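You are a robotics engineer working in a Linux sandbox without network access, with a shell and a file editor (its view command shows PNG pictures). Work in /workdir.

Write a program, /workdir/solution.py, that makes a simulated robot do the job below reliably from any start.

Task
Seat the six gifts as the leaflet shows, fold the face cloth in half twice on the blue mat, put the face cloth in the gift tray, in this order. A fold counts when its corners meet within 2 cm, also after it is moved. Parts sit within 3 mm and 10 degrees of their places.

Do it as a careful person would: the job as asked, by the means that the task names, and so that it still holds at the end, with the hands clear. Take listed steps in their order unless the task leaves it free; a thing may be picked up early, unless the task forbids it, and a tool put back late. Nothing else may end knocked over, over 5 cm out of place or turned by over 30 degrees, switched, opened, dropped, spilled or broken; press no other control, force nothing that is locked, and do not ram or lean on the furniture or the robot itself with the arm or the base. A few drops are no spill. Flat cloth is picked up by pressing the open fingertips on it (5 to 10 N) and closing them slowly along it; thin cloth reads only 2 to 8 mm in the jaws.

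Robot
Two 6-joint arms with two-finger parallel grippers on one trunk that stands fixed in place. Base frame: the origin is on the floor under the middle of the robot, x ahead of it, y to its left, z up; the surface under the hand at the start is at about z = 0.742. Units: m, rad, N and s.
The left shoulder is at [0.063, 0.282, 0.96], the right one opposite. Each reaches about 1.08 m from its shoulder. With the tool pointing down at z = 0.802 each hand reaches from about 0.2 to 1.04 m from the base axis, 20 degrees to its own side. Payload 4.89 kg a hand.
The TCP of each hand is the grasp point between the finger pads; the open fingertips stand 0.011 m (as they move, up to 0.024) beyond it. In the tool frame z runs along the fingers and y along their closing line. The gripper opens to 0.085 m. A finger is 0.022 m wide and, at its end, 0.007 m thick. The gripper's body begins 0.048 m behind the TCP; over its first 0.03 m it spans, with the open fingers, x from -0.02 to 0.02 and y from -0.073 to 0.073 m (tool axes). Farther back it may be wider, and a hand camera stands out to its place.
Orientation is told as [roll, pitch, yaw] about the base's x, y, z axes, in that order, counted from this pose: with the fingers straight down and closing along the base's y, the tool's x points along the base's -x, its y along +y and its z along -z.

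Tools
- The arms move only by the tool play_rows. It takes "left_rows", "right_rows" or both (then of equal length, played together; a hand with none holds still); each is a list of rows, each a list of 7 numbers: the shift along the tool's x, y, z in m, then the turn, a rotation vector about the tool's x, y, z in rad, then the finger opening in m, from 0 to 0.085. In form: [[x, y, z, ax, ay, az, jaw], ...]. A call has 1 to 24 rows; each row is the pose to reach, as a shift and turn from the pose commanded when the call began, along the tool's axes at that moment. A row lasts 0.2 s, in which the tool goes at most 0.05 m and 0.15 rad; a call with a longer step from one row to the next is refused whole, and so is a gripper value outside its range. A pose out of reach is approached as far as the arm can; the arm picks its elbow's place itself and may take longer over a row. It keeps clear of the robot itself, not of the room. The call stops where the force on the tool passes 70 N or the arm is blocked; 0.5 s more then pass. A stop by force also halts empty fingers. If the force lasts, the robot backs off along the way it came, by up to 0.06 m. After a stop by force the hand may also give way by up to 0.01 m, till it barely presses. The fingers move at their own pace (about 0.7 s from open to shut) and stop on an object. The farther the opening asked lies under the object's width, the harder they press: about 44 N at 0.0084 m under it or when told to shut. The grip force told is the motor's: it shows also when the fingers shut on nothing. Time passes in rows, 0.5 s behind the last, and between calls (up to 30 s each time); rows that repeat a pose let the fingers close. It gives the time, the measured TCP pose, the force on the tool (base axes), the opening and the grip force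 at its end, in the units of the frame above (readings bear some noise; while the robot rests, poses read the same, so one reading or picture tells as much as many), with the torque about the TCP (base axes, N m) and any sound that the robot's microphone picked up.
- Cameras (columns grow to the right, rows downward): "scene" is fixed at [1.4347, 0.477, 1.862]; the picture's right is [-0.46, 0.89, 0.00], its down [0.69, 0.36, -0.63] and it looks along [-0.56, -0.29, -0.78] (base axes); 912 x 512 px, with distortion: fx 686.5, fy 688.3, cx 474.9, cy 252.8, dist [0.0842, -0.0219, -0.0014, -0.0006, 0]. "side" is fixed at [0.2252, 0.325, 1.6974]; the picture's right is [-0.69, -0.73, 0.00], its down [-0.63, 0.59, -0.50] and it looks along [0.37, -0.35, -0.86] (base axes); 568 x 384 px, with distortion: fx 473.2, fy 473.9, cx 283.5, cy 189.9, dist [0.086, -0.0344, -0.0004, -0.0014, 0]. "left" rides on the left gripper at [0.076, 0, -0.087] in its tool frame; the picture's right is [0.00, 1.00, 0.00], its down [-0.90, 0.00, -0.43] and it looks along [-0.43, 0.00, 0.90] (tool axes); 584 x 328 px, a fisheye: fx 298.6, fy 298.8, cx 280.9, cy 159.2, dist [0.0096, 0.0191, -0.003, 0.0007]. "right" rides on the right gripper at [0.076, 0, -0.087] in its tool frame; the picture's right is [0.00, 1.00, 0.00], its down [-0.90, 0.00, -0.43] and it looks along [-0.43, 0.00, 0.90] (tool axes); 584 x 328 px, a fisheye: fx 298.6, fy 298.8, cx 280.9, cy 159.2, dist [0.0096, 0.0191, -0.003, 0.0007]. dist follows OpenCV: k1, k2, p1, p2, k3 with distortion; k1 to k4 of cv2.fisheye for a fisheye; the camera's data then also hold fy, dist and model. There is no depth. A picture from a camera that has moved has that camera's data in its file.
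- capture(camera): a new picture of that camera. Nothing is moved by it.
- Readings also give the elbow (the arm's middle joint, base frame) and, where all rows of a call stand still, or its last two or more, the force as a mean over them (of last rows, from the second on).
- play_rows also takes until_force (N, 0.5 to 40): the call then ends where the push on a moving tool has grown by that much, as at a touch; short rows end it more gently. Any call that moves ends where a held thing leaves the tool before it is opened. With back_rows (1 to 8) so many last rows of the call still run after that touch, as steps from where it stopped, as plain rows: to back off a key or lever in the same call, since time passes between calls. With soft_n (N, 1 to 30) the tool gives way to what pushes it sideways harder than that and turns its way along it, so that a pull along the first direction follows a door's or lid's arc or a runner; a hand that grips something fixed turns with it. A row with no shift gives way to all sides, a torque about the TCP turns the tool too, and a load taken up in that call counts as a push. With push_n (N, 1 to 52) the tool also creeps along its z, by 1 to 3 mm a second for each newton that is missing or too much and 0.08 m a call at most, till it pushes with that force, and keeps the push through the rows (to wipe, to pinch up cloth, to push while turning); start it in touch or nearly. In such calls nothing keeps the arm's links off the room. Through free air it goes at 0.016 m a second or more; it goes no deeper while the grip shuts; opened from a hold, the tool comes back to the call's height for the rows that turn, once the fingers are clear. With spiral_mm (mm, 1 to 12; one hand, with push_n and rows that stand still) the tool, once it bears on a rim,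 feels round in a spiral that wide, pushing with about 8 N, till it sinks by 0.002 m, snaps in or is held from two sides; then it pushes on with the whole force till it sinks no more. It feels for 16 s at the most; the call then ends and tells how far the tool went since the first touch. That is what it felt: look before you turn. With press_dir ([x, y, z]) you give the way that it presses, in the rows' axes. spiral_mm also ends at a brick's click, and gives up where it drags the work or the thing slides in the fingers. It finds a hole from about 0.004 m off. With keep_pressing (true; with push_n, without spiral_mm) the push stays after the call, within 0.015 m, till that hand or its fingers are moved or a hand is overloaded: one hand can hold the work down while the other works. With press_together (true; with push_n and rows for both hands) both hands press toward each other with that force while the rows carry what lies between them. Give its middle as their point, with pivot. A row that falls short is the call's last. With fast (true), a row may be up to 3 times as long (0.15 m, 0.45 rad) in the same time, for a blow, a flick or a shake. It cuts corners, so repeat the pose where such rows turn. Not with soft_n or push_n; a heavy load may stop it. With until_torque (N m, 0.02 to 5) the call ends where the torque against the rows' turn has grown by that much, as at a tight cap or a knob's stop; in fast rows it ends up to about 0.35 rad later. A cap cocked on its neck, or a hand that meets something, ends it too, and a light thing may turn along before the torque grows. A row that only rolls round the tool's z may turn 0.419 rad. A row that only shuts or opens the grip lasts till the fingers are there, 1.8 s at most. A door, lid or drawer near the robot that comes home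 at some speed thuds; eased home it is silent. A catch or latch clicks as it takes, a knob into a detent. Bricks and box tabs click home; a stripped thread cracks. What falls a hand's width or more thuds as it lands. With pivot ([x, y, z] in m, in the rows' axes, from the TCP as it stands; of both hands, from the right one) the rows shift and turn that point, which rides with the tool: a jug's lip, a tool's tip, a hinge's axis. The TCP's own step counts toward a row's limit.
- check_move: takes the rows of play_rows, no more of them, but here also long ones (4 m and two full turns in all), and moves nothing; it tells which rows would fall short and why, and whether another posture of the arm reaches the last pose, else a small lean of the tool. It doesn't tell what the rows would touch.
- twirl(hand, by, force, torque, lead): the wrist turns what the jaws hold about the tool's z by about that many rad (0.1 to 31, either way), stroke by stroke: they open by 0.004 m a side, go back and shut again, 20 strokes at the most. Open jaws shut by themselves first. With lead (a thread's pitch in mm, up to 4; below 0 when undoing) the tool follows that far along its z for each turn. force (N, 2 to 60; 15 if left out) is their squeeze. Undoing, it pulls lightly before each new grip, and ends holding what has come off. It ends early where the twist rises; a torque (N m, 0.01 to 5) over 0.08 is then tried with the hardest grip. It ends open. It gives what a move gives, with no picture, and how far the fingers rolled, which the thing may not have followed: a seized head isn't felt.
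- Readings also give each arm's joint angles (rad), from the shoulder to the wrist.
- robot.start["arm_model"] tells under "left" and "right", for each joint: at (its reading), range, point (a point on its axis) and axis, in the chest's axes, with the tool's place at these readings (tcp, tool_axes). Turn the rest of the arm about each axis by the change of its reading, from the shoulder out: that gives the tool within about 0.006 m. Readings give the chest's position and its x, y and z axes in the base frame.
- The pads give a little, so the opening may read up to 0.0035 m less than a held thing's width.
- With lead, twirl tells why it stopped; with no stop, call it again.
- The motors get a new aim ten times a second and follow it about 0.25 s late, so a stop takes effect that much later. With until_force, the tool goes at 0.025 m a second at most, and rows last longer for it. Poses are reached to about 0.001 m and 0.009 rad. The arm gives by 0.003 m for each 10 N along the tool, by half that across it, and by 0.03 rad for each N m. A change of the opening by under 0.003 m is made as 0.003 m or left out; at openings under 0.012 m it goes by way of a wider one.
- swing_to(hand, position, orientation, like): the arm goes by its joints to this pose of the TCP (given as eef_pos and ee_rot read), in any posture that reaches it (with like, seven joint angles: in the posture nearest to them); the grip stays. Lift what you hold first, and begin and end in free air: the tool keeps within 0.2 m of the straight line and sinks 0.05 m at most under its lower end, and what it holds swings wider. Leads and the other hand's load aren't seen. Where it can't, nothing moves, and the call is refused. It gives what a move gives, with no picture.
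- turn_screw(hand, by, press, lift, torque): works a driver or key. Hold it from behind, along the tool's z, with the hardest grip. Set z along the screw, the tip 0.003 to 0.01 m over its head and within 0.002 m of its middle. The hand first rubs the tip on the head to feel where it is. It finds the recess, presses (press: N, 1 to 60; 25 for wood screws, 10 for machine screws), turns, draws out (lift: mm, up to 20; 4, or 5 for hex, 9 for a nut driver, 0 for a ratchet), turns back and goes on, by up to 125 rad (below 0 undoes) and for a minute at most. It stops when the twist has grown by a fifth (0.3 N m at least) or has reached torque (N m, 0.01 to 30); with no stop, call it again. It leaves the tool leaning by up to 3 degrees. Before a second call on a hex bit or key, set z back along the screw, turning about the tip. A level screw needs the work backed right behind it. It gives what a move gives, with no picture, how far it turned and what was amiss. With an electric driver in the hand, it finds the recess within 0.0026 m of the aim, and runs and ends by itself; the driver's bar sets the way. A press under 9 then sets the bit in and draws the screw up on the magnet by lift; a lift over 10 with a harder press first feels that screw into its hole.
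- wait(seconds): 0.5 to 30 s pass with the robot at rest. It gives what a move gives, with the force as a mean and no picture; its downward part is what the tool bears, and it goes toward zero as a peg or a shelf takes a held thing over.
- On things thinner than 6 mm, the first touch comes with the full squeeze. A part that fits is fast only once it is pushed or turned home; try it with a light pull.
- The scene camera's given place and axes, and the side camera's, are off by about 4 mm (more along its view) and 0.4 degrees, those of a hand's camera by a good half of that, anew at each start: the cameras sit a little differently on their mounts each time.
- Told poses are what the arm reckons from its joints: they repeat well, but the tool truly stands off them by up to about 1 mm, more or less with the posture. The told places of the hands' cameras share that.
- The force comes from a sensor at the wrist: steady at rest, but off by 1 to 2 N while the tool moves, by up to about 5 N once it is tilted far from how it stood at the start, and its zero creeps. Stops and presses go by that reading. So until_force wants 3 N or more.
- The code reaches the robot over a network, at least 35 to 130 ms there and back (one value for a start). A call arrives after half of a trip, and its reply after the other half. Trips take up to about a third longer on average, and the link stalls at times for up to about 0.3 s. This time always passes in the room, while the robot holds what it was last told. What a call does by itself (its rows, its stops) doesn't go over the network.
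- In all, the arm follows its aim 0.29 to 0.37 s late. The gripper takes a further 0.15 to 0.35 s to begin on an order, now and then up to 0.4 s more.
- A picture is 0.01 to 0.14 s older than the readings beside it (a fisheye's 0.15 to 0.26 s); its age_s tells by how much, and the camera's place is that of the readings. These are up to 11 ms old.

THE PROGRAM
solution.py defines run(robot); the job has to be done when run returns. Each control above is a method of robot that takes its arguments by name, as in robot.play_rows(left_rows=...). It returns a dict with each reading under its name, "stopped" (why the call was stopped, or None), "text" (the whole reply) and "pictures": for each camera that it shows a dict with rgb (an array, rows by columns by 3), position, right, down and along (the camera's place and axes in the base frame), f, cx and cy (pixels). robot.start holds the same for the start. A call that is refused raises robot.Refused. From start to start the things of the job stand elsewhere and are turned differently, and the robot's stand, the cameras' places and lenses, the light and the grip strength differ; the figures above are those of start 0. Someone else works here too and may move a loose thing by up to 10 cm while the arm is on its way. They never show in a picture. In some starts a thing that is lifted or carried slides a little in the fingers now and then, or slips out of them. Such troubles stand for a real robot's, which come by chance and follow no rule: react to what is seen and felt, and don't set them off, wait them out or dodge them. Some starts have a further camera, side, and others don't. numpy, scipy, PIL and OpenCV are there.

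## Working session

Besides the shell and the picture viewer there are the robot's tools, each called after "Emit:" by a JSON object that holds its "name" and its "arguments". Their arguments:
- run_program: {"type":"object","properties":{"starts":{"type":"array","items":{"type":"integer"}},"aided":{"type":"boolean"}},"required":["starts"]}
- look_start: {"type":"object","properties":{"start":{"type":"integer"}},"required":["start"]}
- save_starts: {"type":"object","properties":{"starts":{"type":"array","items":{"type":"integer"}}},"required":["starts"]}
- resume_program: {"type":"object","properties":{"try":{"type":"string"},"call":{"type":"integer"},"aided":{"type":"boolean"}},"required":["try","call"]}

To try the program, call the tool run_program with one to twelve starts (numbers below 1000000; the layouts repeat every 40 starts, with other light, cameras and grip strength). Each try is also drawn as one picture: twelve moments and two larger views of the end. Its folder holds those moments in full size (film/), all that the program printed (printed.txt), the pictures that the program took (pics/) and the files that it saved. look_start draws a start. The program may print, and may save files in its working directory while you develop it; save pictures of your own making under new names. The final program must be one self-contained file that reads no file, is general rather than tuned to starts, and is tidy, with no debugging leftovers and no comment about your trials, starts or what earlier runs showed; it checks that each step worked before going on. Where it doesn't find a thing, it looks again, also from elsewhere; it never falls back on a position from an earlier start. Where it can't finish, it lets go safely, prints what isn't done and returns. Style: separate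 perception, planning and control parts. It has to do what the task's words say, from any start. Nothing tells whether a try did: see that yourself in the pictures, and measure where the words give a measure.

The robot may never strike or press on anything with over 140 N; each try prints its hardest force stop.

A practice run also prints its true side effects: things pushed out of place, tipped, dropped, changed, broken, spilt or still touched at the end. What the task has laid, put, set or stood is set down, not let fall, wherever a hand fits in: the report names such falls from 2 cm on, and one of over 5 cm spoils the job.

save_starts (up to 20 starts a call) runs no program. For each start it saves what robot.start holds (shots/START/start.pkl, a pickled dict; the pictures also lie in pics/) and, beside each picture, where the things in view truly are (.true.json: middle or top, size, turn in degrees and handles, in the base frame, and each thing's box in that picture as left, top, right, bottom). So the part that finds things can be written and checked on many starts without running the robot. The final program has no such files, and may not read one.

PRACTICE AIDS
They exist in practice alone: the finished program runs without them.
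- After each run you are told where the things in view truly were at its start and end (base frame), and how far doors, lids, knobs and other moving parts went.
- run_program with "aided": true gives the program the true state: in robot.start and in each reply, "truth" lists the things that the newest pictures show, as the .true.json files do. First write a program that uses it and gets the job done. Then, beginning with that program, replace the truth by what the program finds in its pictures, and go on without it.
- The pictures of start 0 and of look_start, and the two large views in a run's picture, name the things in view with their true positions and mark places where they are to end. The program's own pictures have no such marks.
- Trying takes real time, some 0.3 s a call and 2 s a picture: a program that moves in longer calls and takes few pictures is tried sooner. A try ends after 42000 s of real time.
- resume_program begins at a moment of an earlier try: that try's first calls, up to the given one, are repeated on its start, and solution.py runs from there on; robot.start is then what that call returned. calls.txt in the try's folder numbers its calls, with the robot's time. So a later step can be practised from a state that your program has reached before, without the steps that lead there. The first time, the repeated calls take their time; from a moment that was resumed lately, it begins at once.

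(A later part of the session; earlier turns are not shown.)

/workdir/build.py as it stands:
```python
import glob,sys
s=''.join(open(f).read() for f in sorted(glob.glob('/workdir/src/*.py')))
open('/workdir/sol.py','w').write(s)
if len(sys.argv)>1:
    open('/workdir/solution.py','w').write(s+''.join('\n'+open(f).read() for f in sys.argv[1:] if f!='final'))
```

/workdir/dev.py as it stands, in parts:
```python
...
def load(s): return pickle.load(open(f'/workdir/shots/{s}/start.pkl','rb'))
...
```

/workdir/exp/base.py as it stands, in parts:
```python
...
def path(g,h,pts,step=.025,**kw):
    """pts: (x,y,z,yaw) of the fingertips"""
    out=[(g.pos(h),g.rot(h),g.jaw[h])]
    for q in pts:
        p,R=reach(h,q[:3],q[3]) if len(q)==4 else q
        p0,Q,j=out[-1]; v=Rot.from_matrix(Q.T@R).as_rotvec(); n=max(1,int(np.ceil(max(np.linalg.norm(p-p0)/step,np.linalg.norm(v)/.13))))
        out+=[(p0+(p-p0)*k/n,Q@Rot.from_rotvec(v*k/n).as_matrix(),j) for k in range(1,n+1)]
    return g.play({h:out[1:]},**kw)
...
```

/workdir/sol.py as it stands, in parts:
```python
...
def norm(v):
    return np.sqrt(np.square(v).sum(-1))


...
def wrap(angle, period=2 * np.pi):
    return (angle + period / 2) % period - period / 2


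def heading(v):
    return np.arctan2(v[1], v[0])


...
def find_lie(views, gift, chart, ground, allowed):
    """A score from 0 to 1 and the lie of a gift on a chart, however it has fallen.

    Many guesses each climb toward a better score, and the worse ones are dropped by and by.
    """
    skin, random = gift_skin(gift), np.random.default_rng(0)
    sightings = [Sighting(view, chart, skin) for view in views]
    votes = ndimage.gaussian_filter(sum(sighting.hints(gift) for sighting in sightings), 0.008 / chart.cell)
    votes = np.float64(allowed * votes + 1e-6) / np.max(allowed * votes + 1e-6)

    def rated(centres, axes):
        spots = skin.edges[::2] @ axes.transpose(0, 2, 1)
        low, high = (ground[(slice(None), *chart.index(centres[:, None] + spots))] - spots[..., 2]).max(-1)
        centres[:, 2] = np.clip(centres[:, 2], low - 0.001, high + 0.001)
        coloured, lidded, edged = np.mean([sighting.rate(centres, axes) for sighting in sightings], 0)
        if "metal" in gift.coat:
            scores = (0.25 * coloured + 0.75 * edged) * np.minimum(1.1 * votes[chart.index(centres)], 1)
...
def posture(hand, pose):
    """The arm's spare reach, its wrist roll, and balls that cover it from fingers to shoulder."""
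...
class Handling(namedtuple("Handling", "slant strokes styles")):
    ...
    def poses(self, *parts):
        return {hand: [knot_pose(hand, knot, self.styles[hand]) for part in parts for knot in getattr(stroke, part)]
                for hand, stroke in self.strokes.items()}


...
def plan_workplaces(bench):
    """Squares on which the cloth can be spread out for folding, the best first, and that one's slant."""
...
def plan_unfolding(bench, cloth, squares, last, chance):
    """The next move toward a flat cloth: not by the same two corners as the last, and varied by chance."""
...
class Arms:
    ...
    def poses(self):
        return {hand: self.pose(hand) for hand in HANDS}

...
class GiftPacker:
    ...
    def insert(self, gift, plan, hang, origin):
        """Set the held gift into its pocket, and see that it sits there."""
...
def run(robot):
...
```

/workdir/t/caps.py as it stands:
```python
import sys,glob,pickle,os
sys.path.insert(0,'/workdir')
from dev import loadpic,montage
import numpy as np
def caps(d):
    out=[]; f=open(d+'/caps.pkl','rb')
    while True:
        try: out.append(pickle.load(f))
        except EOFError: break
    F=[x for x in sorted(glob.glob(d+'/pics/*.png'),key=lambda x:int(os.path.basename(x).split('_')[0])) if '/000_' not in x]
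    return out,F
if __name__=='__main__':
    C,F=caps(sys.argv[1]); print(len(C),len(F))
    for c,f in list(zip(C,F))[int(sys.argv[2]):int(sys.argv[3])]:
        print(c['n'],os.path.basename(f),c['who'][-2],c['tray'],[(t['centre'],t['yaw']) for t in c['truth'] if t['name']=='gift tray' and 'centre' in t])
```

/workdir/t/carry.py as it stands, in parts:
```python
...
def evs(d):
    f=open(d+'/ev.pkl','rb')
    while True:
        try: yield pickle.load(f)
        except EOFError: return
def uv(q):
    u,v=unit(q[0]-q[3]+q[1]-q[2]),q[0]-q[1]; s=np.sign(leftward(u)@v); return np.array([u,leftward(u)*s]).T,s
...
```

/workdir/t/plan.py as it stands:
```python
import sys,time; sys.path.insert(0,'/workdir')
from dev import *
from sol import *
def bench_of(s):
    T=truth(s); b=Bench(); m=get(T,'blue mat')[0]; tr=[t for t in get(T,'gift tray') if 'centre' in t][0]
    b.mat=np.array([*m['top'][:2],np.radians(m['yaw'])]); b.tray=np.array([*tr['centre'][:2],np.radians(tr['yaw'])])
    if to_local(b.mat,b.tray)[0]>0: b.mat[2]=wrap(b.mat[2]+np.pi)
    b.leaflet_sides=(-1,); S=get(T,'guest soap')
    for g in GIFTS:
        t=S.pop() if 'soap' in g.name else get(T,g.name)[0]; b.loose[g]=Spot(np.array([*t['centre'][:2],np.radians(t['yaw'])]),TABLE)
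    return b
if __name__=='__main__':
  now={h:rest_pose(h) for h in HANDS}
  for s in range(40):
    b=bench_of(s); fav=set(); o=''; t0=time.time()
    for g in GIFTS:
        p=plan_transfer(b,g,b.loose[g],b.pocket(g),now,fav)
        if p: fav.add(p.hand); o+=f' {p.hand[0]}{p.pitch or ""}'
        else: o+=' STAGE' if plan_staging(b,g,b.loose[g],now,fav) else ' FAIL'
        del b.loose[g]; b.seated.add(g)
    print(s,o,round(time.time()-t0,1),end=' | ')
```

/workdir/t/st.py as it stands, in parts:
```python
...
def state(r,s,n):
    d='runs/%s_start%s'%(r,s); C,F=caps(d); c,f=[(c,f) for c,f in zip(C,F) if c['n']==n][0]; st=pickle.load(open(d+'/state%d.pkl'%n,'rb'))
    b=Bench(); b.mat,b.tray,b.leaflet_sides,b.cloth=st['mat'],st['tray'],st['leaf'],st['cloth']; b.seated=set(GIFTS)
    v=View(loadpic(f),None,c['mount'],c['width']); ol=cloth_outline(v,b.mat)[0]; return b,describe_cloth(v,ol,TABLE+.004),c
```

```bash
cd /workdir; python t/carry.py 059 060 063 064 | tr -s ' '
```

```text
422 281 s+1 sl0.15 turn 13 rot -3 w [10.9] grip [-10 -21] du [ -3 -9 -10] dv [ 5 14 13] z [10 18 30 27] ang 87 80
422 645 s-1 sl0.30 turn -14 rot 4 w [10.4] grip [ -8 -17] du [1 4 7] dv [3 3 2] z [ 7 14 19 44] ang 84 85
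423 236 s-1 sl0.00 turn -6 rot 0 w [9.6] grip [-11 -19] du [1 0 1] dv [0 5 2] z [ 7 11 16 24] ang 88 86
424 439 s-1 sl0.00 turn -16 rot 0 w [9.3] grip [-10 -19] du [-1 -1 0] dv [4 9 6] z [ 7 12 18 27] ang 87 90
425 248 s+1 sl0.00 turn -3 rot -1 w [9.2] grip [ -6 -18] du [-2 7 2] dv [7 4 6] z [ 7 8 20 26] ang 91 81
430 342 s-1 sl0.00 turn 20 rot 2 w [9.1] grip [ -9 -18] du [2 3 0] dv [-1 1 -1] z [14 20 31 40] ang 89 87
431 243 s-1 sl0.00 turn -4 rot 1 w [9.0] grip [ -7 -18] du [-3 -5 -7] dv [3 6 9] z [ 7 12 20 25] ang 89 88
432 210 s-1 sl0.00 turn 31 rot 3 w [9.2] grip [ -6 -17] du [-5 -5 -4] dv [5 8 8] z [15 19 30 36] ang 86 86
433 309 s-1 sl0.00 turn -37 rot 0 w [9.0] grip [-7 -9] du [-4 -4 -4] dv [4 3 5] z [ 7 12 16 36] ang 92 93
445 509 s+1 sl0.00 turn -1 rot -4 w [10.0] grip [-10 -17] du [-5 -1 -2] dv [3 4 6] z [ 7 13 19 25] ang 92 88
453 230 s-1 sl0.00 turn 18 rot 8 w [13.2] grip [-11 -20] du [-4 0 1] dv [4 7 6] z [ 7 18 25 33] ang 93 82
456 292 s-1 sl0.00 turn -1 rot -4 w [10.0] grip [ -4 -18] du [2 2 2] dv [-8 -7 -4] z [ 7 14 23 35] ang 87 86
458 505 s+1 sl0.15 turn 30 rot 1 w [10.1] grip [ -3 -14] du [ -7 -12 -15] dv [10 21 28] z [ 7 9 14 17] ang 92 85
458 637 s-1 sl0.00 turn 6 rot 2 w [8.8] grip [ -7 -17] du [ 4 0 -2] dv [2 6 9] z [ 7 24 33 40] ang 87 91
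426 461 s+1 sl0.00 turn 20 rot 2 w [9.9] grip [ -8 -19] du [-5 -3 -7] dv [ 7 10 14] z [ 7 9 20 29] ang 92 86
427 239 s-1 sl0.15 turn -5 rot 3 w [8.4] grip [ -5 -18] du [ 0 -4 1] dv [ 4 11 10] z [15 20 29 34] ang 86 90
428 247 s-1 sl0.00 turn -3 rot 1 w [9.2] grip [ -4 -19] du [-1 -5 -7] dv [ 5 10 12] z [ 9 17 24 31] ang 86 90
429 252 s+1 sl0.00 turn 15 rot 6 w [8.4] grip [ -3 -15] du [ 2 -1 -3] dv [1 0 3] z [ 8 11 16 30] ang 87 91
434 264 s-1 sl0.00 turn -6 rot 6 w [8.7] grip [ -1 -21] du [ 2 -2 -2] dv [1 5 7] z [ 7 9 14 26] ang 88 86
436 370 s+1 sl0.00 turn 5 rot 4 w [8.6] grip [ -7 -10] du [4 3 2] dv [-7 -1 4] z [ 7 14 23 27] ang 87 87
437 353 s+1 sl0.00 turn 9 rot 6 w [8.1] grip [ -5 -14] du [-8 -9 -4] dv [10 11 10] z [ 7 10 19 31] ang 86 88
438 445 s+1 sl0.00 turn -7 rot -1 w [8.3] grip [ -7 -20] du [-1 0 -3] dv [1 2 6] z [ 9 14 23 27] ang 89 82
439 289 s-1 sl0.00 turn -1 rot 0 w [9.2] grip [ -2 -22] du [-1 -6 -2] dv [-3 4 1] z [25 26 33 47] ang 88 91
439 663 s+1 sl0.00 turn 12 rot 5 w [10.0] grip [ -7 -18] du [ 0 -2 2] dv [1 0 1] z [ 7 14 20 25] ang 88 91
462 350 s-1 sl0.30 turn -3 rot 0 w [8.9] grip [ -4 -18] du [ -2 -6 -10] dv [3 8 9] z [ 9 19 23 42] ang 87 87
462 762 s-1 sl0.30 turn -8 rot 3 w [9.7] grip [ -8 -18] du [1 1 2] dv [ 0 0 -1] z [ 8 11 17 30] ang 85 87
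485 269 s-1 sl0.00 turn -11 rot 3 w [10.4] grip [ -7 -20] du [-10 -6 -3] dv [12 9 8] z [ 7 14 16 27] ang 88 89
428 267 s-1 sl0.00 turn -5 rot -1 w [8.5] grip [ -6 -18] du [3 5 7] dv [3 2 4] z [ 7 8 12 20] ang 87 97
428 443 s-1 sl0.00 turn -7 rot 3 w [9.2] grip [ -1 -22] du [-1 2 -2] dv [ 5 5 11] z [11 19 33 40] ang 87 88
435 310 s+1 sl0.00 turn 16 rot 0 w [10.9] grip [ -8 -19] du [-1 0 -2] dv [2 5 4] z [11 17 24 29] ang 91 84
435 482 s-1 sl0.00 turn 5 rot 1 w [8.7] grip [ -7 -19] du [-1 4 1] dv [1 0 9] z [ 8 12 16 25] ang 90 87
489 318 s-1 sl0.00 turn -31 rot 2 w [8.1] grip [ -5 -19] du [-2 -8 -8] dv [ 3 10 10] z [ 7 12 22 26] ang 81 96
490 261 s-1 sl0.00 turn -20 rot 4 w [8.7] grip [ -5 -23] du [-1 -7 -8] dv [ 3 13 11] z [ 7 17 23 35] ang 86 87
492 255 s-1 sl0.00 turn 2 rot 1 w [10.0] grip [ -4 -19] du [-9 -5 -4] dv [ 9 11 8] z [ 9 13 23 30] ang 87 89
494 250 s-1 sl0.00 turn 28 rot 0 w [9.5] grip [ -8 -20] du [1 3 4] dv [ 1 0 -1] z [ 7 9 18 27] ang 88 86
501 454 s-1 sl0.15 turn 4 rot 0 w [9.1] grip [ -7 -13] du [ 3 -3 -5] dv [ 0 4 11] z [ 7 16 23 38] ang 86 88
502 444 s-1 sl0.30 turn -8 rot 5 w [9.6] grip [-10 -11] du [-1 -1 -4] dv [-1 5 5] z [ 7 14 31 32] ang 86 86
502 605 s-1 sl0.30 turn 1 rot 0 w [10.5] grip [-10 -13] du [-1 -6 -6] dv [ 2 10 13] z [12 19 25 32] ang 87 83
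502 1223 s-1 sl0.30 turn -8 rot 1 w [10.5] grip [ -9 -18] du [-1 -4 -3] dv [ 5 11 16] z [11 22 28 35] ang 87 89
502 1586 s-1 sl0.30 turn -1 rot 0 w [10.5] grip [ -9 -18] du [-5 -2 0] dv [ 5 10 9] z [ 7 14 21 34] ang 87 89
509 377 s+1 sl0.00 turn 10 rot 7 w [8.5] grip [ -9 -13] du [-1 1 4] dv [6 3 3] z [12 18 30 44] ang 86 92
515 366 s-1 sl0.00 turn 8 rot 0 w [10.0] grip [ -8 -20] du [-5 3 3] dv [6 6 6] z [ 7 12 17 34] ang 92 83
517 429 s+1 sl0.00 turn 11 rot 6 w [9.2] grip [ -6 -15] du [-3 0 1] dv [3 4 6] z [ 7 9 21 29] ang 89 89
505 302 s+1 sl0.00 turn -12 rot 6 w [10.2] grip [-11 -19] du [-3 -5 -4] dv [2 6 4] z [ 7 15 21 26] ang 86 85
520 393 s-1 sl0.00 turn -4 rot 2 w [11.2] grip [ -9 -19] du [-2 3 8] dv [ 1 0 -2] z [14 16 19 49] ang 90 90
521 542 s-1 sl0.00 turn -7 rot 7 w [10.0] grip [ -6 -16] du [4 2 0] dv [-3 2 11] z [13 21 28 42] ang 85 80
522 237 s-1 sl0.00 turn -23 rot -2 w [9.2] grip [ -9 -17] du [-2 -2 -5] dv [ 4 8 10] z [ 7 11 16 28] ang 84 86
523 267 s+1 sl0.00 turn 6 rot 3 w [10.4] grip [ -7 -18] du [ 3 -1 0] dv [-4 3 4] z [ 7 14 18 24] ang 84 88
523 450 s+1 sl0.00 turn -2 rot 3 w [11.2] grip [ -5 -18] du [-2 1 -2] dv [3 2 6] z [ 7 9 20 25] ang 90 91
524 445 s-1 sl0.00 turn -15 rot 9 w [8.0] grip [ -5 -20] du [ -6 -12 -11] dv [15 15 16] z [ 7 34 41 47] ang 84 81
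526 299 s-1 sl0.00 turn -9 rot 0 w [10.0] grip [ -2 -22] du [ 5 -2 -1] dv [ 3 9 12] z [ 7 20 29 37] ang 86 84
526 505 s-1 sl0.00 turn -6 rot 5 w [8.8] grip [ -5 -18] du [ -8 -8 -13] dv [11 12 16] z [ 7 11 20 24] ang 90 85
527 264 s-1 sl0.00 turn -15 rot 1 w [9.1] grip [ -9 -14] du [-7 0 1] dv [ 4 -1 0] z [ 7 12 20 32] ang 90 88
528 388 s-1 sl0.00 turn -9 rot 6 w [10.1] grip [ -8 -16] du [ 3 -2 -2] dv [-3 5 13] z [ 7 7 17 25] ang 86 78
531 306 s+1 sl0.00 turn -2 rot 8 w [7.7] grip [ -3 -19] du [-12 -11 -3] dv [15 18 14] z [ 7 16 25 46] ang 85 90
535 299 s+1 sl0.00 turn 4 rot 7 w [8.8] grip [ -8 -20] du [-3 0 -1] dv [6 5 7] z [ 7 11 20 30] ang 87 91
537 419 s-1 sl0.00 turn 0 rot 4 w [9.9] grip [ -3 -25] du [12 7 9] dv [-17 -11 1] z [13 7 14 25] ang 90 82
[[ 0 -2 -2 -2]
 [ 0 3 6 7]] [[0 4 4 5]
 [0 5 5 6]]
```

```bash
cd /workdir && sed -n 1,260p src/40_plan.py
```

```text
# ======================================================================================
# Planning
# ======================================================================================

# A pose of a tool: the TCP's position, the tool's axes as columns, and the finger opening.
Pose = namedtuple("Pose", "position axes opening")

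OPEN = 0.085
CAMERA_PLACE = np.array([0.076, 0.0, -0.087])
CAMERA_AXES = np.array([[0.0, 1.0, 0.0], [-0.9024, 0.0, -0.431], [-0.431, 0.0, 0.9024]])
SIDE = {"left": 1, "right": -1}
ARM_BASE = {hand: np.array([0.06, 0.42 * side, 0.96]) for hand, side in SIDE.items()}
UPPER_ARM, FOREARM, WRIST_OFFSET, WRIST_LINK, TOOL_LENGTH = 0.425, 0.392, 0.134, 0.1, 0.242
ROLL_LIMIT = 2.98
HAND_BALLS, UPPER_BALLS = 10, 6
TRUNK_FRONT, TRUNK_TOP = 0.17, 0.9
# Nearer than this to the axis of its own base, a wrist meets the upper arm.
WRIST_ROOM = 0.26
ALL_YAWS = np.radians(np.arange(-180, 180, 30))
REST_PLACES = ((0.42, 0.42), (0.33, 0.58), (0.2, 0.7))

Posture = namedtuple("Posture", "slack roll centres radii")


def other_hand(hand):
    return HANDS[hand == HANDS[0]]


def finger_reach(opening):
    """How far the fingertips stand beyond the TCP."""
    return np.sqrt(0.057 ** 2 - (opening / 2 - 0.0063) ** 2) - 0.033


def tool_axes(yaw, pitch=0.0, roll=0.0):
    """Unturned, the fingers point down, close along y and have the camera on their -x side."""
    return Rotation.from_euler("xyz", [roll, pitch, yaw]).as_matrix() * [-1, 1, -1]


def leaned(axes, toward, angle):
    """The same tool with its wrist tipped toward a level direction."""
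    return Rotation.from_rotvec([-toward[1] * angle, toward[0] * angle, 0]).as_matrix() @ axes


def tips_at(point, axes, opening):
    """The pose that has the middle between the fingertips at a point."""
    return Pose(np.asarray(point) - finger_reach(opening) * axes[:, 2], axes, opening)


def tips(pose):
    return pose.position + finger_reach(pose.opening) * pose.axes[:, 2]


def finger_points(pose):
    """Points on the ends and the backs of both fingers."""
    points = [(x, side * (pose.opening / 2 + y), z) for x in (-0.011, 0, 0.011) for side in (1, -1)
              for y, z in ((0, 0), (0.007, 0), (0.011, -0.02))]
    return tips(pose) + np.array(points) @ pose.axes.T


def shifted(pose, shift):
    return pose._replace(position=pose.position + shift)


def camera_on(target, distance, yaw, pitch, raised):
    """The pose that shows a target in the hand's picture, raised by an angle over its middle."""
    axes, ray = tool_axes(yaw, pitch), np.cos(raised) * CAMERA_AXES[2] - np.sin(raised) * CAMERA_AXES[1]
    return Pose(target - axes @ (CAMERA_PLACE + distance * ray), axes, OPEN)


def rest_pose(hand, stage=0):
    """Where a hand waits; with each stage it is farther out of the other's way."""
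    x, y = REST_PLACES[stage]
    return Pose(np.array([x, y * SIDE[hand], 1.2]), tool_axes(0.0), OPEN)


def cross(a, b):
    return np.array([a[1] * b[2] - a[2] * b[1], a[2] * b[0] - a[0] * b[2], a[0] * b[1] - a[1] * b[0]])


def wrist_frame(hand, position, along):
    """The wrist's centre, the normal of the arm's plane and the last link before the tool."""
    centre = position - TOOL_LENGTH * along
    out = centre - ARM_BASE[hand]
    swing = heading(out) + SIDE[hand] * np.arcsin(min(1.0, WRIST_OFFSET / norm(out[:2])))
    normal = np.array([-np.sin(swing), np.cos(swing), 0.0])
    return centre, normal, unit(cross(along, normal))


def wrist_span(hand, pose):
    centre, normal, link = wrist_frame(hand, pose.position, pose.axes[:, 2])
    return norm(centre - WRIST_LINK * link + SIDE[hand] * WRIST_OFFSET * normal - ARM_BASE[hand])


def posture(hand, pose):
    """The arm's spare reach, its wrist roll, and balls that cover it from fingers to shoulder."""
    x, z = pose.axes[:, 0], pose.axes[:, 2]
    centre, normal, link = wrist_frame(hand, pose.position, z)
    bend = centre - WRIST_LINK * link
    wrist = bend + SIDE[hand] * WRIST_OFFSET * normal
    span, way = norm(wrist - ARM_BASE[hand]), unit(wrist - ARM_BASE[hand])
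    ahead = np.clip((UPPER_ARM ** 2 - FOREARM ** 2 + span ** 2) / (2 * span), 0, UPPER_ARM)
    elbow = ARM_BASE[hand] + ahead * way + np.sqrt(UPPER_ARM ** 2 - ahead ** 2) * cross(way, normal)
    finger, knuckle = pose.opening / 2 + 0.005, 0.04 + pose.opening / 8
    gripper = np.array([[0, side * y, z] for y, z in ((finger, 0.005), (finger + 0.008, -0.028), (knuckle, -0.065))
                        for side in (1, -1)] + [[0.085, 0, -0.105], [0, 0, -0.11], [0, 0, -0.175]])
    centres = np.vstack([pose.position + gripper @ pose.axes.T, centre, bend, (bend + wrist) / 2,
                         np.linspace(wrist, elbow, 8),
                         np.linspace(elbow, ARM_BASE[hand], UPPER_BALLS) - SIDE[hand] * WRIST_OFFSET * normal])
    radii = np.array([0.013] * 4 + [0.026, 0.026, 0.035, 0.045, 0.045, 0.058, 0.058, 0.045, 0.058]
                     + [0.045] * 6 + [0.07] + [0.09] * UPPER_BALLS)
    roll = np.arctan2(cross(link, x) @ z, -link @ x)
    return Posture(min(UPPER_ARM + FOREARM - span, span - 0.17), roll, centres, radii)


PARKED = {hand: posture(hand, rest_pose(hand, -1)) for hand in HANDS}


def sweep(hand, start, goal, share):
    """A pose on the straight way between two, with the wrist rolling within its range."""
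    rolls = [posture(hand, pose).roll for pose in (start, goal)]
    poses = []
    for t in share:
        position = start.position + t * (goal.position - start.position)
        z = unit((1 - t) * start.axes[:, 2] + t * goal.axes[:, 2])
        link, roll = wrist_frame(hand, position, z)[2], rolls[0] + t * (rolls[1] - rolls[0])
        x = np.sin(roll) * cross(z, link) - np.cos(roll) * link
        poses.append(Pose(position, np.stack([x, cross(z, x), z], 1), goal.opening))
    return poses


def turn_between(a, b):
    return np.arccos(np.clip((np.trace(a.axes.T @ b.axes) - 1) / 2, -1, 1))


def arm_gap(a, b):
    return (norm(a.centres[:, None] - b.centres) - a.radii[:, None] - b.radii).min()


def body_room(hand, arm):
    """How far a hand stays from the trunk and from its own shoulder."""
    centres, radii = arm.centres[:HAND_BALLS], arm.radii[:HAND_BALLS]
    trunk = np.maximum(centres[:, 0] - TRUNK_FRONT, centres[:, 2] - TRUNK_TOP) - radii
    return min(trunk.min(), norm((centres[-1] - ARM_BASE[hand])[:2]) - WRIST_ROOM)


class Bench:
    """What is known of the things on the table."""

    def __init__(self):
        self.mat = self.tray = None
        self.leaflet_sides = (1, -1)
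        self.loose = {}
        self.seated = set()
        self.cloth = np.zeros((0, 2))

    def pocket(self, gift):
        return Spot(np.array([*to_world(self.tray, gift.pocket), self.tray[2]]), POCKET_FLOOR)

    def part_distance(self, part, points):
        """How far points lie outside the tray's insert or its compartment."""
        middle = np.array([*to_world(self.tray, box(*part).mean(0)), self.tray[2]])
        return box_distance(middle, np.ptp(box(*part), axis=0), points)

    def things(self, points, but=None):
        """For each thing on the mat: how far the points are from it, and the height of its top."""
        outside = box_distance(self.tray, TRAY, points)
        found = [(outside, TRAY_FLOOR), (np.abs(outside + 0.002) - 0.002, TRAY_RIM),
                 (self.part_distance(INSERT, points), INSERT_TOP)]
        for gift, spot in {**self.loose, **{g: self.pocket(g) for g in self.seated}}.items():
            if gift is not but:
                found.append((box_distance(spot.pose, (gift.width, gift.length), points)
                              if gift.period else norm(points - spot.pose[:2]) - gift.width / 2,
                              spot.foot + gift.height))
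        if len(self.cloth):
            found.append((norm(points[:, None] - self.cloth).min(1) + 0.005, TABLE + 0.06))
        return found

    def tops(self, points, reach, but=None):
        """The height of the highest thing within reach of each point."""
        return np.max([np.where(gaps < reach, top, TABLE) for gaps, top in self.things(points[:, :2], but)], 0)

    def clearance(self, centres, radii, but):
        """How far balls stay from the table and the things on it."""
        gaps = [np.maximum(gaps, centres[:, 2] - top) for gaps, top in self.things(centres[:, :2], but)]
        return (np.min(gaps + [centres[:, 2] - TABLE], 0) - radii).min()

    def hand_fits(self, hand, pose, but):
        """Whether a hand reaches a pose from above with nothing but its fingers near the things."""
        _, _, centres, radii = posture(hand, pose)
        return (all(self.margin(hand, shifted(pose, out * way_out(pose))) > 0 for out in (0, HOVER))
                and self.clearance(centres[2:], radii[2:], but) > 0.002)

    def ground(self, chart, but):
        """For each cell of a chart: the least and the greatest height at which a gift may rest there."""
        least = np.where(self.part_distance(INSERT, chart.points) < -0.005, POCKET_FLOOR, TABLE)
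        return np.array([least, [self.tops(row, 0.012, but) for row in chart.points]])

    def room(self, arm):
        """How far an arm stays from the leaflet's side of the mat and, fingers aside, the table."""
        gaps = [(arm.centres[4:, 2] - arm.radii[4:]).min() - TABLE + 0.02]
        slope = unit([LEAFLET_DEPTH, LEAFLET_HEIGHT])
        for side in self.leaflet_sides:
            out = side * to_local(self.mat, arm.centres)[:, 1] - MAT[1] / 2
            from_top = np.stack([out - LEAFLET_DEPTH, arm.centres[:, 2] - TABLE - LEAFLET_HEIGHT], 1)
            distance = np.where(from_top[:, 0] > 0, from_top[:, 1], np.where(
                from_top @ slope > 0, norm(from_top), from_top @ leftward(slope)))
            gaps.append((distance - arm.radii)[:-UPPER_BALLS].min())
        return min(gaps)

    def tray_room(self, arm):
        """How far an arm stays from the tray with the gifts in it."""
        walls = np.abs(box_distance(self.tray, TRAY - 0.004, arm.centres)) - 0.002
        gifts = self.part_distance(INSERT, arm.centres)
        return min((norm(np.maximum(np.stack([gaps, arm.centres[:, 2] - top], 1), 0)) - arm.radii).min()
                   for gaps, top in ((walls, TRAY_RIM), (gifts, TABLE + 0.062)))

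    def margin(self, hand, pose, other=None):
        """The least of spare reach, spare wrist roll and spare room; a pose is good above zero."""
        arm = posture(hand, pose)
        return min(arm.slack - 0.008, 0.1 * (ROLL_LIMIT - abs(arm.roll)), self.room(arm) - 0.015,
                   body_room(hand, arm), arm_gap(arm, other or PARKED[other_hand(hand)]) - 0.02)

    def route(self, hand, start, goal, other):
        """Poses that lead through free air to the goal: straight, or else by a detour."""
        def least(way):
            return min(self.margin(hand, pose, other) for a, b in zip([start] + way, way)
                       for pose in sweep(hand, a, b, np.linspace(0.1, 1, 10)))

        def drawn_in(pose, z, pull, aside):
            shift = pull * unit((ARM_BASE[hand] - pose.position)[:2]) + (0, aside * SIDE[hand])
            position = at_height(pose.position[:2] + shift, max(z, pose.position[2]))
            return Pose(position, pose.axes, goal.opening)

        needed = min(0.0, self.margin(hand, start, other), self.margin(hand, goal, other)) - 0.002
        ways = [[goal]]
        for aside, z, pull in itertools.product((0.0, 0.2), (0.95, 1.08, 1.15), (0.0, 0.08, 0.16)):
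            first, last = (drawn_in(pose, z, pull, aside) for pose in (start, goal))
            ways += [[first, goal], [last, goal], [first, last, goal]]
        rest = rest_pose(hand)._replace(opening=goal.opening)
        ways += [[rest, goal], [rest, drawn_in(goal, 1.08, 0.0, 0.0), goal]]
        return next((way for way in ways if least(way) > needed), None)


def best_choice(choices, rate):
    rated = [(rate(choice), k) for k, choice in enumerate(choices)]
    return choices[max(rated)[1]] if rated and np.isfinite(max(rated)[0]) else None


def plan_look(bench, hands, target, distance, yaws, raised, now):
    """A hand and its pose to look at a point from as straight above as its reach allows."""
    def rate(choice):
        hand, pose, pitch = choice
        if bench.margin(hand, pose) < 0.005:
            return -np.inf
        travel = norm(pose.position - now[hand].position) + 0.05 * turn_between(pose, now[hand])
        return pitch - 0.5 * travel

    choices = [(hand, camera_on(target, distance, yaw, pitch, raised), pitch) for hand in hands
               for yaw in yaws for pitch in (0.15, 0.0, -0.15, -0.3, -0.5)]
    choice = best_choice(choices, rate)
```

```bash
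cd /workdir && cat > t/carry2.py <<'E'
import sys; sys.path.insert(0,'/workdir/t')
from carry import *
np.set_printoptions(precision=2,suppress=True,linewidth=200)
R=np.array([[1,1],[1,-1]]).T/2**.5  # along(out), across(u-v)
rows=[]
for d in sorted(sum([glob.glob('runs/%s_*'%r) for r in sys.argv[1:]],[])):
    E=list(evs(d))
    for i,e in enumerate(E):
        if e['kind']=='hems' and e['l']==4: f2=e
        if e['kind']=='END':
            (B0,s),(B1,_)=uv(f2['quad']),uv(e['quad']); P0,P1=e['K0'][:,:2],e['K1'][:,:2]
            n=[x for x in E[i+1:i+2] if x['kind']=='hems' and x['l']==5]; P2=n[0]['K'][:,:2] if n else P1
            rot=np.degrees(wrap(heading(B1[:,0])-heading(uv(e['exp'])[0][:,0]))*s)
            rows.append(dict(a=(P0-P0[0])@B0@R*1e3,b=(P1-P1[0])@B1@R*1e3,c=(P2-P2[0])@B1@R*1e3,g=(e['tk'][0][:2]-P0[0])@B0@R*1e3,w=e['w'][0],rot=rot,F=e['force'][0],d=d))
A,Bb,C,G=(np.array([r[k] for r in rows]) for k in 'abcg'); print(len(rows))
S=lambda X:norm(X[:,:,None]-X[:,None]).max((1,2))
for nm,X in (('pre',A),('post',Bb),('patted',C)):
    print(nm,'along',X[:,1:,0].mean(0),X[:,1:,0].std(0),'across',X[:,1:,1].mean(0),X[:,1:,1].std(0),'S',np.percentile(S(X),[25,50,75,90]),(S(X)<20).mean())
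for ax,nm in enumerate(('along','across')):
  for l in (1,2,3):
    X=np.c_[np.ones(len(A)),A[:,l,0],A[:,l,1],G,[r['w'] for r in rows],[r['F'] for r in rows]]; X[:,1:]-=X[:,1:].mean(0); y=Bb[:,l,ax]
    c=np.linalg.lstsq(X,y,rcond=None)[0]; res=y-X@c; se=np.sqrt(np.diag(np.linalg.inv(X.T@X)))*res.std()
    print(nm,l,'[1 preal preac gal gac w F]',c,'t',(c/se).round(1),'sd',y.std().round(1),res.std().round(1))
D=(Bb-A)[:,1:]; print(np.corrcoef(np.c_[D[:,:,0],D[:,:,1],[r['rot'] for r in rows]].T)); print('F',np.percentile([r['F'] for r in rows],[5,25,50,75,95]))
E
python t/carry2.py 057 058 059 060 063 064; ls runs/064_start527/pics | tail -42 | grep png | tr '\n' ' '
```

```text
87
pre along [ 5.95  6.55 -2.85] [2.76 3.16 2.4 ] across [8.36 8.65 0.25] [2.84 4.8  3.7 ] S [13.04 15.03 16.14 17.46] 0.9885057471264368
post along [6.8  9.2  0.66] [2.91 3.42 3.37] across [ 5.36  3.94 -5.32] [6.1  6.99 7.05] S [13.25 15.52 17.72 20.44] 0.896551724137931
patted along [7.02 9.64 1.28] [2.97 3.57 3.33] across [ 5.51  4.15 -5.79] [6.51 7.68 7.85] S [14.09 16.12 18.44 22.12] 0.8275862068965517
along 1 [1 preal preac gal gac w F] [ 6.8   0.66 -0.07  0.1   0.06 -0.27 -0.25] t [33.2  7.2 -0.8  0.9  0.8 -1.1 -1.5] sd 2.9 1.9
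along 2 [1 preal preac gal gac w F] [ 9.2   0.74 -0.    0.16 -0.05  0.25 -0.07] t [38.   5.9 -0.   1.  -0.4  0.9 -0.4] sd 3.4 2.3
along 3 [1 preal preac gal gac w F] [ 0.66  0.82  0.22  0.15 -0.16  0.45  0.47] t [ 2.3  6.2  2.1  0.9 -1.3  1.3  2.1] sd 3.4 2.6
across 1 [1 preal preac gal gac w F] [ 5.36  0.36  0.9  -0.18 -0.06 -0.09  1.57] t [ 9.5  1.4  3.7 -0.5 -0.3 -0.1  3.4] sd 6.1 5.3
across 2 [1 preal preac gal gac w F] [ 3.94  0.1   0.66 -0.24 -0.17 -0.09  1.03] t [ 6.   0.3  2.7 -0.6 -0.5 -0.1  1.9] sd 7.0 6.2
across 3 [1 preal preac gal gac w F] [-5.32  0.2   0.86 -0.48 -0.41 -0.18  1.02] t [-7.8  0.6  3.3 -1.2 -1.4 -0.2  1.9] sd 7.0 6.4
[[ 1.    0.6   0.46 -0.27 -0.33 -0.29  0.16]
 [ 0.6   1.    0.62 -0.37 -0.29 -0.22  0.01]
 [ 0.46  0.62  1.   -0.1  -0.13 -0.16  0.15]
 [-0.27 -0.37 -0.1   1.    0.7   0.49 -0.08]
 [-0.33 -0.29 -0.13  0.7   1.    0.83 -0.07]
 [-0.29 -0.22 -0.16  0.49  0.83  1.   -0.03]
 [ 0.16  0.01  0.15 -0.08 -0.07 -0.03  1.  ]]
F [1.7  2.6  3.1  3.85 5.82]
263_right.png 265_right.png 267_right.png 277_right.png 279_right.png 287_right.png 291_left.png 294_right.png 306_right.png 308_right.png 316_right.png 318_right.png 327_right.png 334_right.png 341_right.png 349_right.png 356_right.png 363_right.png 371_right.png 373_right.png 375_right.png 
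```

```bash
cd /workdir && cat t/kin.py | head -40; python - <<'E'
import pickle,sys
sys.path.insert(0,'t')
import subprocess; subprocess.run('python build.py',shell=True)
from sol import *
s=pickle.load(open('runs/064_start505/state334.pkl','rb')); print(s['mat'],s['tray'],s['cloth'].mean(0),s['cloth'].min(0),s['cloth'].max(0))
E
ls runs/064_start505/pics | grep png | sed -n '60,90p' | tr '\n' ' '; tail -32 runs/064_start505/log.txt | cut -c1-170; cat t/caps.py
```

```text
"""kinematic fake robot: random sequences of planned goals; counts jams"""
import sys; sys.path.insert(0,'/workdir/t')
from plan import *
from multiprocessing import Pool
import collections
class Fake:
    class Refused(Exception): pass
    def __init__(s):
        s.P={h:Pose(np.array([.58,.27*SIDE[h],1.07]),tool_axes(0.),OPEN) for h in HANDS}; s.start=s.read(); s.rows=0
    def read(s):
        r=dict(stopped=None,text='')
        for h,p in s.P.items(): r.update({h+'_eef_pos':p.position,h+'_ee_rot':Rotation.from_matrix(p.axes*[-1,1,-1]).as_euler('xyz'),h+'_width':p.opening,h+'_grip_force':0})
        return r
    def play_rows(s,**k):
        for h in HANDS:
            if h+'_rows' in k:
                w=np.array(k[h+'_rows'][-1]); p=s.P[h]; s.P[h]=Pose(p.position+p.axes@w[:3],p.axes@Rotation.from_rotvec(w[3:6]).as_matrix(),w[6]); s.rows+=len(k[h+'_rows'])
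        return s.read()
def one(sd):
    rng=np.random.default_rng(sd); b=bench_of(sd); R=Fake(); A=Arms(R,b); C=collections.Counter(); bad=[]
    for it in range(200):
        kind=rng.choice(['look','insert','peer','low','gift'])
        pt=at_height(to_world(b.mat,rng.uniform(-.5,.5,2)*(MAT-.1)),TABLE); way=None
        if kind=='look': plan=plan_look(b,[rng.choice(HANDS)],pt,rng.choice([.36,.48]),ALL_YAWS,.14,A.poses())
        if kind=='insert':
            h=rng.choice(HANDS); t=at_height(to_world(b.tray,box(*INSERT).mean(0)),INSERT_TOP)
            plan=plan_look(b,[h],t,.2,heading(t-ARM_BASE[h])+rng.choice([0,-1.7,1.7,1.2,-1.2])+np.array([-.3,0,.3]),0,A.poses())
        if kind=='peer': plan=plan_peer(b,pt+at_height(disc(.06)[::12]),pt+UP*.16,A.poses())
        if kind=='low':
            k=rng.integers(4); q=to_world(b.tray,box(*COMPARTMENT).mean(0)+centred_box((.12,.12))); c=at_height(q[k],TRAY_FLOOR)
            plan=plan_peer(b,c+at_height(disc(.05)[::12]),c+at_height(-.13*direction(bisector(q,k)),.14),A.poses())
        if kind=='gift':
            g=GIFTS[rng.integers(6)]; p=plan_transfer(b,g,b.loose[g],b.pocket(g),A.poses(),[rng.choice(HANDS)]); plan=None
            if p:
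                gr=gift_grasp(g,b.loose[g],p.yaw,p.pitch); e=gift_grasp(g,b.pocket(g),p.yaw+p.turn,p.pitch); plan=p.hand,shifted(gr,UP*HOVER); way=carry_way(b,g,p.hand,gr,e,.03)
        if plan is None: C[kind+' none']+=1; continue
        try:
            A.travel(*plan)
            if way: A.clear_way(plan[0],[gr]); A.move(plan[0],gr); A.clear_way(plan[0],way); A.move(plan[0],*way)
            C[kind+' ok']+=1
[ 0.78 -0.19  3.03] [ 0.53971293 -0.13631874  6.11671172] [ 0.93771756 -0.25156245] [ 0.78592842 -0.34511549] [ 1.06617863 -0.17757224]
254_right.png 258_left.png 272_right.png 274_right.png 276_right.png 280_right.png 292_right.png 294_right.png 296_right.png 298_right.png 308_right.png 311_right.png 319_right.png 321_right.png 330_right.png 332_right.png 334_right.png 346_right.png 348_right.png 356_right.png 358_right.png 364_right.png 366_right.png 377_right.png 379_right.png 383_left.png 395_right.png 398_left.png 411_right.png 414_left.png 427_right.png [490 t1184]    pinch [('r', 15.7, 0, 'tilt 0.30')]
[493 t1192]    grope [('l', 2.6, 31, 'tilt 0.45')]
[495 t1200]    taut 229 [1.6, 1.0] [3 4] [1, 1]
[503 t1218] cloth area 0.46 true 0.45 sides [198 190 246 201] diag [252  58] cand 3:0/0.5 0:70/0.3 2:4/0.5 0:32/0.5
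[505 t1224]    aim [('r', 2, 36)]
[508 t1232]    pinch [('r', 7.7, 25, 'tilt 0.00')]
[515 t1250] cloth area 0.50 true 0.48 sides [181 213 205 125] diag [319 154] cand 1:37/0.5 1:4/0.5 2:25/0.3 2:12/0.1 0:2/0.9 3:17/0.3 2:16/0.5
[517 t1254]    aim [('r', 0, 20)]
[520 t1263]    grope [('r', 3.5, 31, 'tilt 0.60')]
[529 t1285] cloth area 0.47 true 0.45 sides [243 154 186 254] diag [324  43] cand 3:2/0.6 1:2/0.8 2:36/0.1 2:63/0.3 0:3/0.8 2:7/0.8
[532 t1294]    aim [('l', 2, 15), ('r', 1, 36)]
[535 t1301]    pinch [('r', 9.9, 29, 'tilt 0.00')]
[538 t1310]    grope [('l', 4.5, 20, 'tilt 0.45')]
[540 t1319]    taut 181 [3.0, 1.6] [4 9] [0, 1]
[550 t1343] tray lost
[550 t1343] cloth area 0.51 true 0.50 sides [238 208 250 256] diag [285  42] cand 3:4/0.9 2:2/0.9 0:20/0.3 0:4/0.6 2:69/0.3
[552 t1347]    aim [('r', 2, 19)]
[555 t1356]    grope [('r', 3.2, 24, 'tilt 0.45')]
[563 t1376] cloth area 0.52 true 0.50 sides [ 52 249 251 177] diag [283 198] cand 1:3/0.9 0:69/0.4 2:8/0.5 3:2/0.9 0:5/0.3
[566 t1386]    aim [('l', 3, 38), ('r', 1, 36)]
[569 t1395]    pinch [('l', 8.0, 10, 'tilt 0.00'), ('r', 9.0, 30, 'tilt 0.15')]
[572 t1406]    taut 195 [3.6, 1.9] [6 6] [1, 1]
[580 t1424] cloth area 0.54 true 0.53 sides [ 94 249 192 248] diag [174 256] cand 0:3/0.9 1:88/0.5 2:1/0.9 3:13/0.3 1:2/0.4 3:33/0.6
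[583 t1435]    aim [('l', 2, 37), ('r', 0, 38)]
[586 t1443]    pinch [('l', 4.8, 31, 'tilt 0.45'), ('r', 9.9, 28, 'tilt 0.15')]
[588 t1450]    taut 128 [3.9, 1.5] [4 8] [1, 1]
[598 t1473] tray lost
[598 t1473] cloth area 0.56 true 0.51 sides [ 86 245 203 236] diag [170 252] cand 3:30/0.8 2:3/0.9 3:6/0.5 3:30/0.4 1:90/0.4 1:17/0.4 0:26/0.4
[601 t1483]    aim [('l', 3, 41), ('r', 1, 64)]
[604 t1490]    pinch [('l', 8.0, 30, 'tilt 0.60'), ('r', 8.3, 28, 'tilt 0.00')]
[607 t1501]    taut 220 [5.4, 2.6] [6 7] [1, 1]
[615 t1520] cloth area 0.49 true 0.46 sides [120 228 193 242] diag [130 251] cand 1:36/0.2 0:1/0.8 2:1/0.9 3:10/0.4 1:25/0.5 3:31/0.6
import sys,glob,pickle,os
sys.path.insert(0,'/workdir')
from dev import loadpic,montage
import numpy as np
def caps(d):
    out=[]; f=open(d+'/caps.pkl','rb')
    while True:
        try: out.append(pickle.load(f))
        except EOFError: break
    F=[x for x in sorted(glob.glob(d+'/pics/*.png'),key=lambda x:int(os.path.basename(x).split('_')[0])) if '/000_' not in x]
    return out,F
if __name__=='__main__':
    C,F=caps(sys.argv[1]); print(len(C),len(F))
    for c,f in list(zip(C,F))[int(sys.argv[2]):int(sys.argv[3])]:
        print(c['n'],os.path.basename(f),c['who'][-2],c['tray'],[(t['centre'],t['yaw']) for t in c['truth'] if t['name']=='gift tray' and 'centre' in t])
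```

```bash
cd /workdir && cat t/st.py; cat t/show.py; python t/show.py 520 064_505:334,337,349,615
```

```text
import sys; sys.path.insert(0,'/workdir/t')
from caps import *; from sol import *; import sol
np.set_printoptions(precision=3,suppress=True,linewidth=200)
def state(r,s,n):
    d='runs/%s_start%s'%(r,s); C,F=caps(d); c,f=[(c,f) for c,f in zip(C,F) if c['n']==n][0]; st=pickle.load(open(d+'/state%d.pkl'%n,'rb'))
    b=Bench(); b.mat,b.tray,b.leaflet_sides,b.cloth=st['mat'],st['tray'],st['leaf'],st['cloth']; b.seated=set(GIFTS)
    v=View(loadpic(f),None,c['mount'],c['width']); ol=cloth_outline(v,b.mat)[0]; return b,describe_cloth(v,ol,TABLE+.004),c
"""python t/show.py W run_start:n,n,.. ...  -> the last capture at or before each call"""
import sys; sys.path.insert(0,'/workdir/t')
from caps import *; import cv2
W=int(sys.argv[1]); ims=[];names=[]
for a in sys.argv[2:]:
    d,ns=a.split(':'); r,s=d.split('_'); C,F=caps('runs/%s_start%s'%(r,s))
    for n in map(int,ns.split(',')):
        c,f=[(c,f) for c,f in zip(C,F) if c['n']<=n][-1]; ims.append(cv2.resize(cv2.imread(f),(W,W*328//584),interpolation=cv2.INTER_AREA)); names.append('%s:%d'%(s,c['n']))
montage(ims,min(len(ims),1760//W),'v/m0.png',names)
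```

View /workdir/v/m0.png

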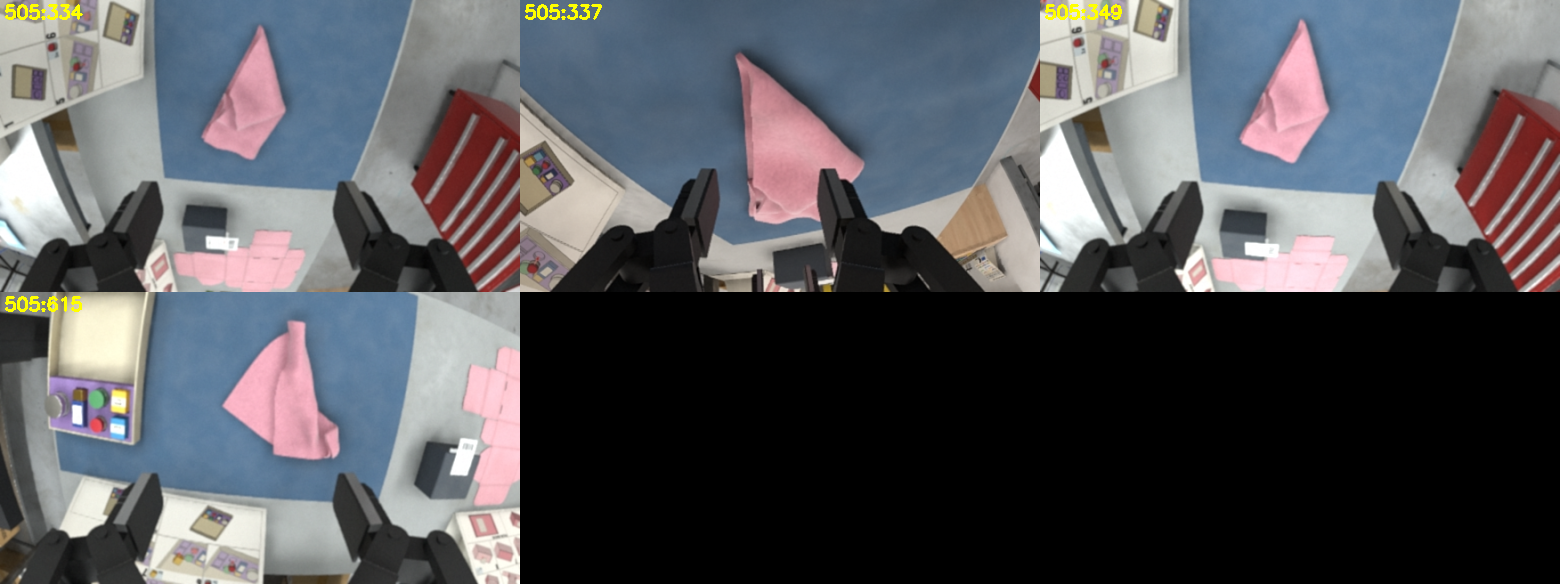

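```bash
cd /workdir && cat > /tmp/a.py <<'E'
import sys; sys.path.insert(0,'/workdir/t')
from st import *
b,cloth,c=state('064',505,334)
W,least=plan_workplaces(b); print(len(W),least,[w.mean(0) for w in W])
p=plan_unfolding(b,cloth,W,None,lambda:0.)
print(p.styles,{h:s.grip for h,s in p.strokes.items()})
T=p.poses('take')
for i in range(3):
    A={h:posture(h,T[h][i]) for h in T}
    G=norm(A['left'].centres[:,None]-A['right'].centres)-A['left'].radii[:,None]-A['right'].radii
    print(i,[(h,T[h][i].position,round(A[h].slack,3),round(A[h].roll,2)) for h in T],G.min().round(3),np.unravel_index(G.argmin(),G.shape))
    for h in T:
        a=A[h]; S=norm(a.centres[:10,None]-a.centres[12:])-a.radii[:10,None]-a.radii[12:]; print('   self',h,S.min().round(3),np.unravel_index(S.argmin(),S.shape))
print(A['left'].centres[:16]); print(A['right'].centres[:16]); print(np.sort(G.ravel())[:6],[np.unravel_index(k,G.shape) for k in np.argsort(G.ravel())[:6]])
E
python /tmp/a.py | sed 's/np.int64//g; s/np.float64//g'; grep -h "fell short" runs/06[0-4]_*/log.txt | sed 's/.*short [lr]/ /; s/row [0-9]*//; s/short by.*//' | sort | uniq -c; grep -c "fell short" runs/06[3-4]_*/log.txt | grep -v ':0'
```

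```text
3 0.15 [array([ 0.837, -0.217]), array([ 0.822, -0.175]), array([ 0.862, -0.179])]
{'left': (-1, -0.45), 'right': (1, 0.3)} {'left': 'grope', 'right': 'pinch'}
0 [('left', array([ 0.799, -0.224,  0.851]), (0.032), (0.12)), ('right', array([ 1.009, -0.304,  0.85 ]), (0.022), (2.71))] 0.048 ((8), (10))
   self left 0.051 ((9), (0))
   self right 0.051 ((9), (0))
1 [('left', array([ 0.799, -0.224,  0.766]), (0.034), (0.12)), ('right', array([ 1.009, -0.304,  0.772]), (0.027), (2.71))] 0.05 ((8), (10))
   self left 0.051 ((9), (0))
   self right 0.051 ((9), (0))
2 [('left', array([ 0.799, -0.222,  0.767]), (0.035), (0.12)), ('right', array([ 1.017, -0.286,  0.772]), (0.016), (2.69))] 0.049 ((8), (10))
   self left 0.051 ((9), (0))
   self right 0.051 ((9), (0))
[[ 0.813 -0.198  0.764]
 [ 0.789 -0.248  0.76 ]
 [ 0.803 -0.186  0.795]
 [ 0.772 -0.251  0.79 ]
 [ 0.792 -0.173  0.829]
 [ 0.752 -0.255  0.822]
 [ 0.687 -0.173  0.824]
 [ 0.753 -0.208  0.866]
 [ 0.726 -0.199  0.924]
 [ 0.698 -0.191  0.984]
 [ 0.623 -0.139  0.942]
 [ 0.662 -0.084  0.942]
 [ 0.7   -0.029  0.942]
 [ 0.657  0.002  0.96 ]
 [ 0.614  0.032  0.978]
 [ 0.57   0.062  0.996]]
[[ 1.016 -0.291  0.767]
 [ 1.02  -0.282  0.767]
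 [ 1.004 -0.294  0.799]
 [ 1.015 -0.27   0.799]
 [ 0.982 -0.314  0.834]
 [ 1.016 -0.241  0.834]
 [ 1.062 -0.307  0.897]
 [ 0.987 -0.272  0.877]
 [ 0.97  -0.264  0.939]
 [ 0.952 -0.255  1.003]
 [ 0.856 -0.259  0.976]
 [ 0.858 -0.326  0.976]
 [ 0.86  -0.393  0.976]
 [ 0.805 -0.395  0.987]
 [ 0.75  -0.396  0.997]
 [ 0.695 -0.398  1.008]]
[0.049 0.056 0.056 0.082 0.099 0.1  ] [((8), (10)), ((9), (10)), ((7), (10)), ((10), (20)), ((4), (10)), ((8), (11))]
     10  eft (: the arm would meet the other arm; 
      4  ight(: the arm can't take that pose from this posture; 
    200  ight(: the arm would meet the other arm; 
     13  ight(: the arm would meet the robot's body; 
runs/064_start505/log.txt:20
```

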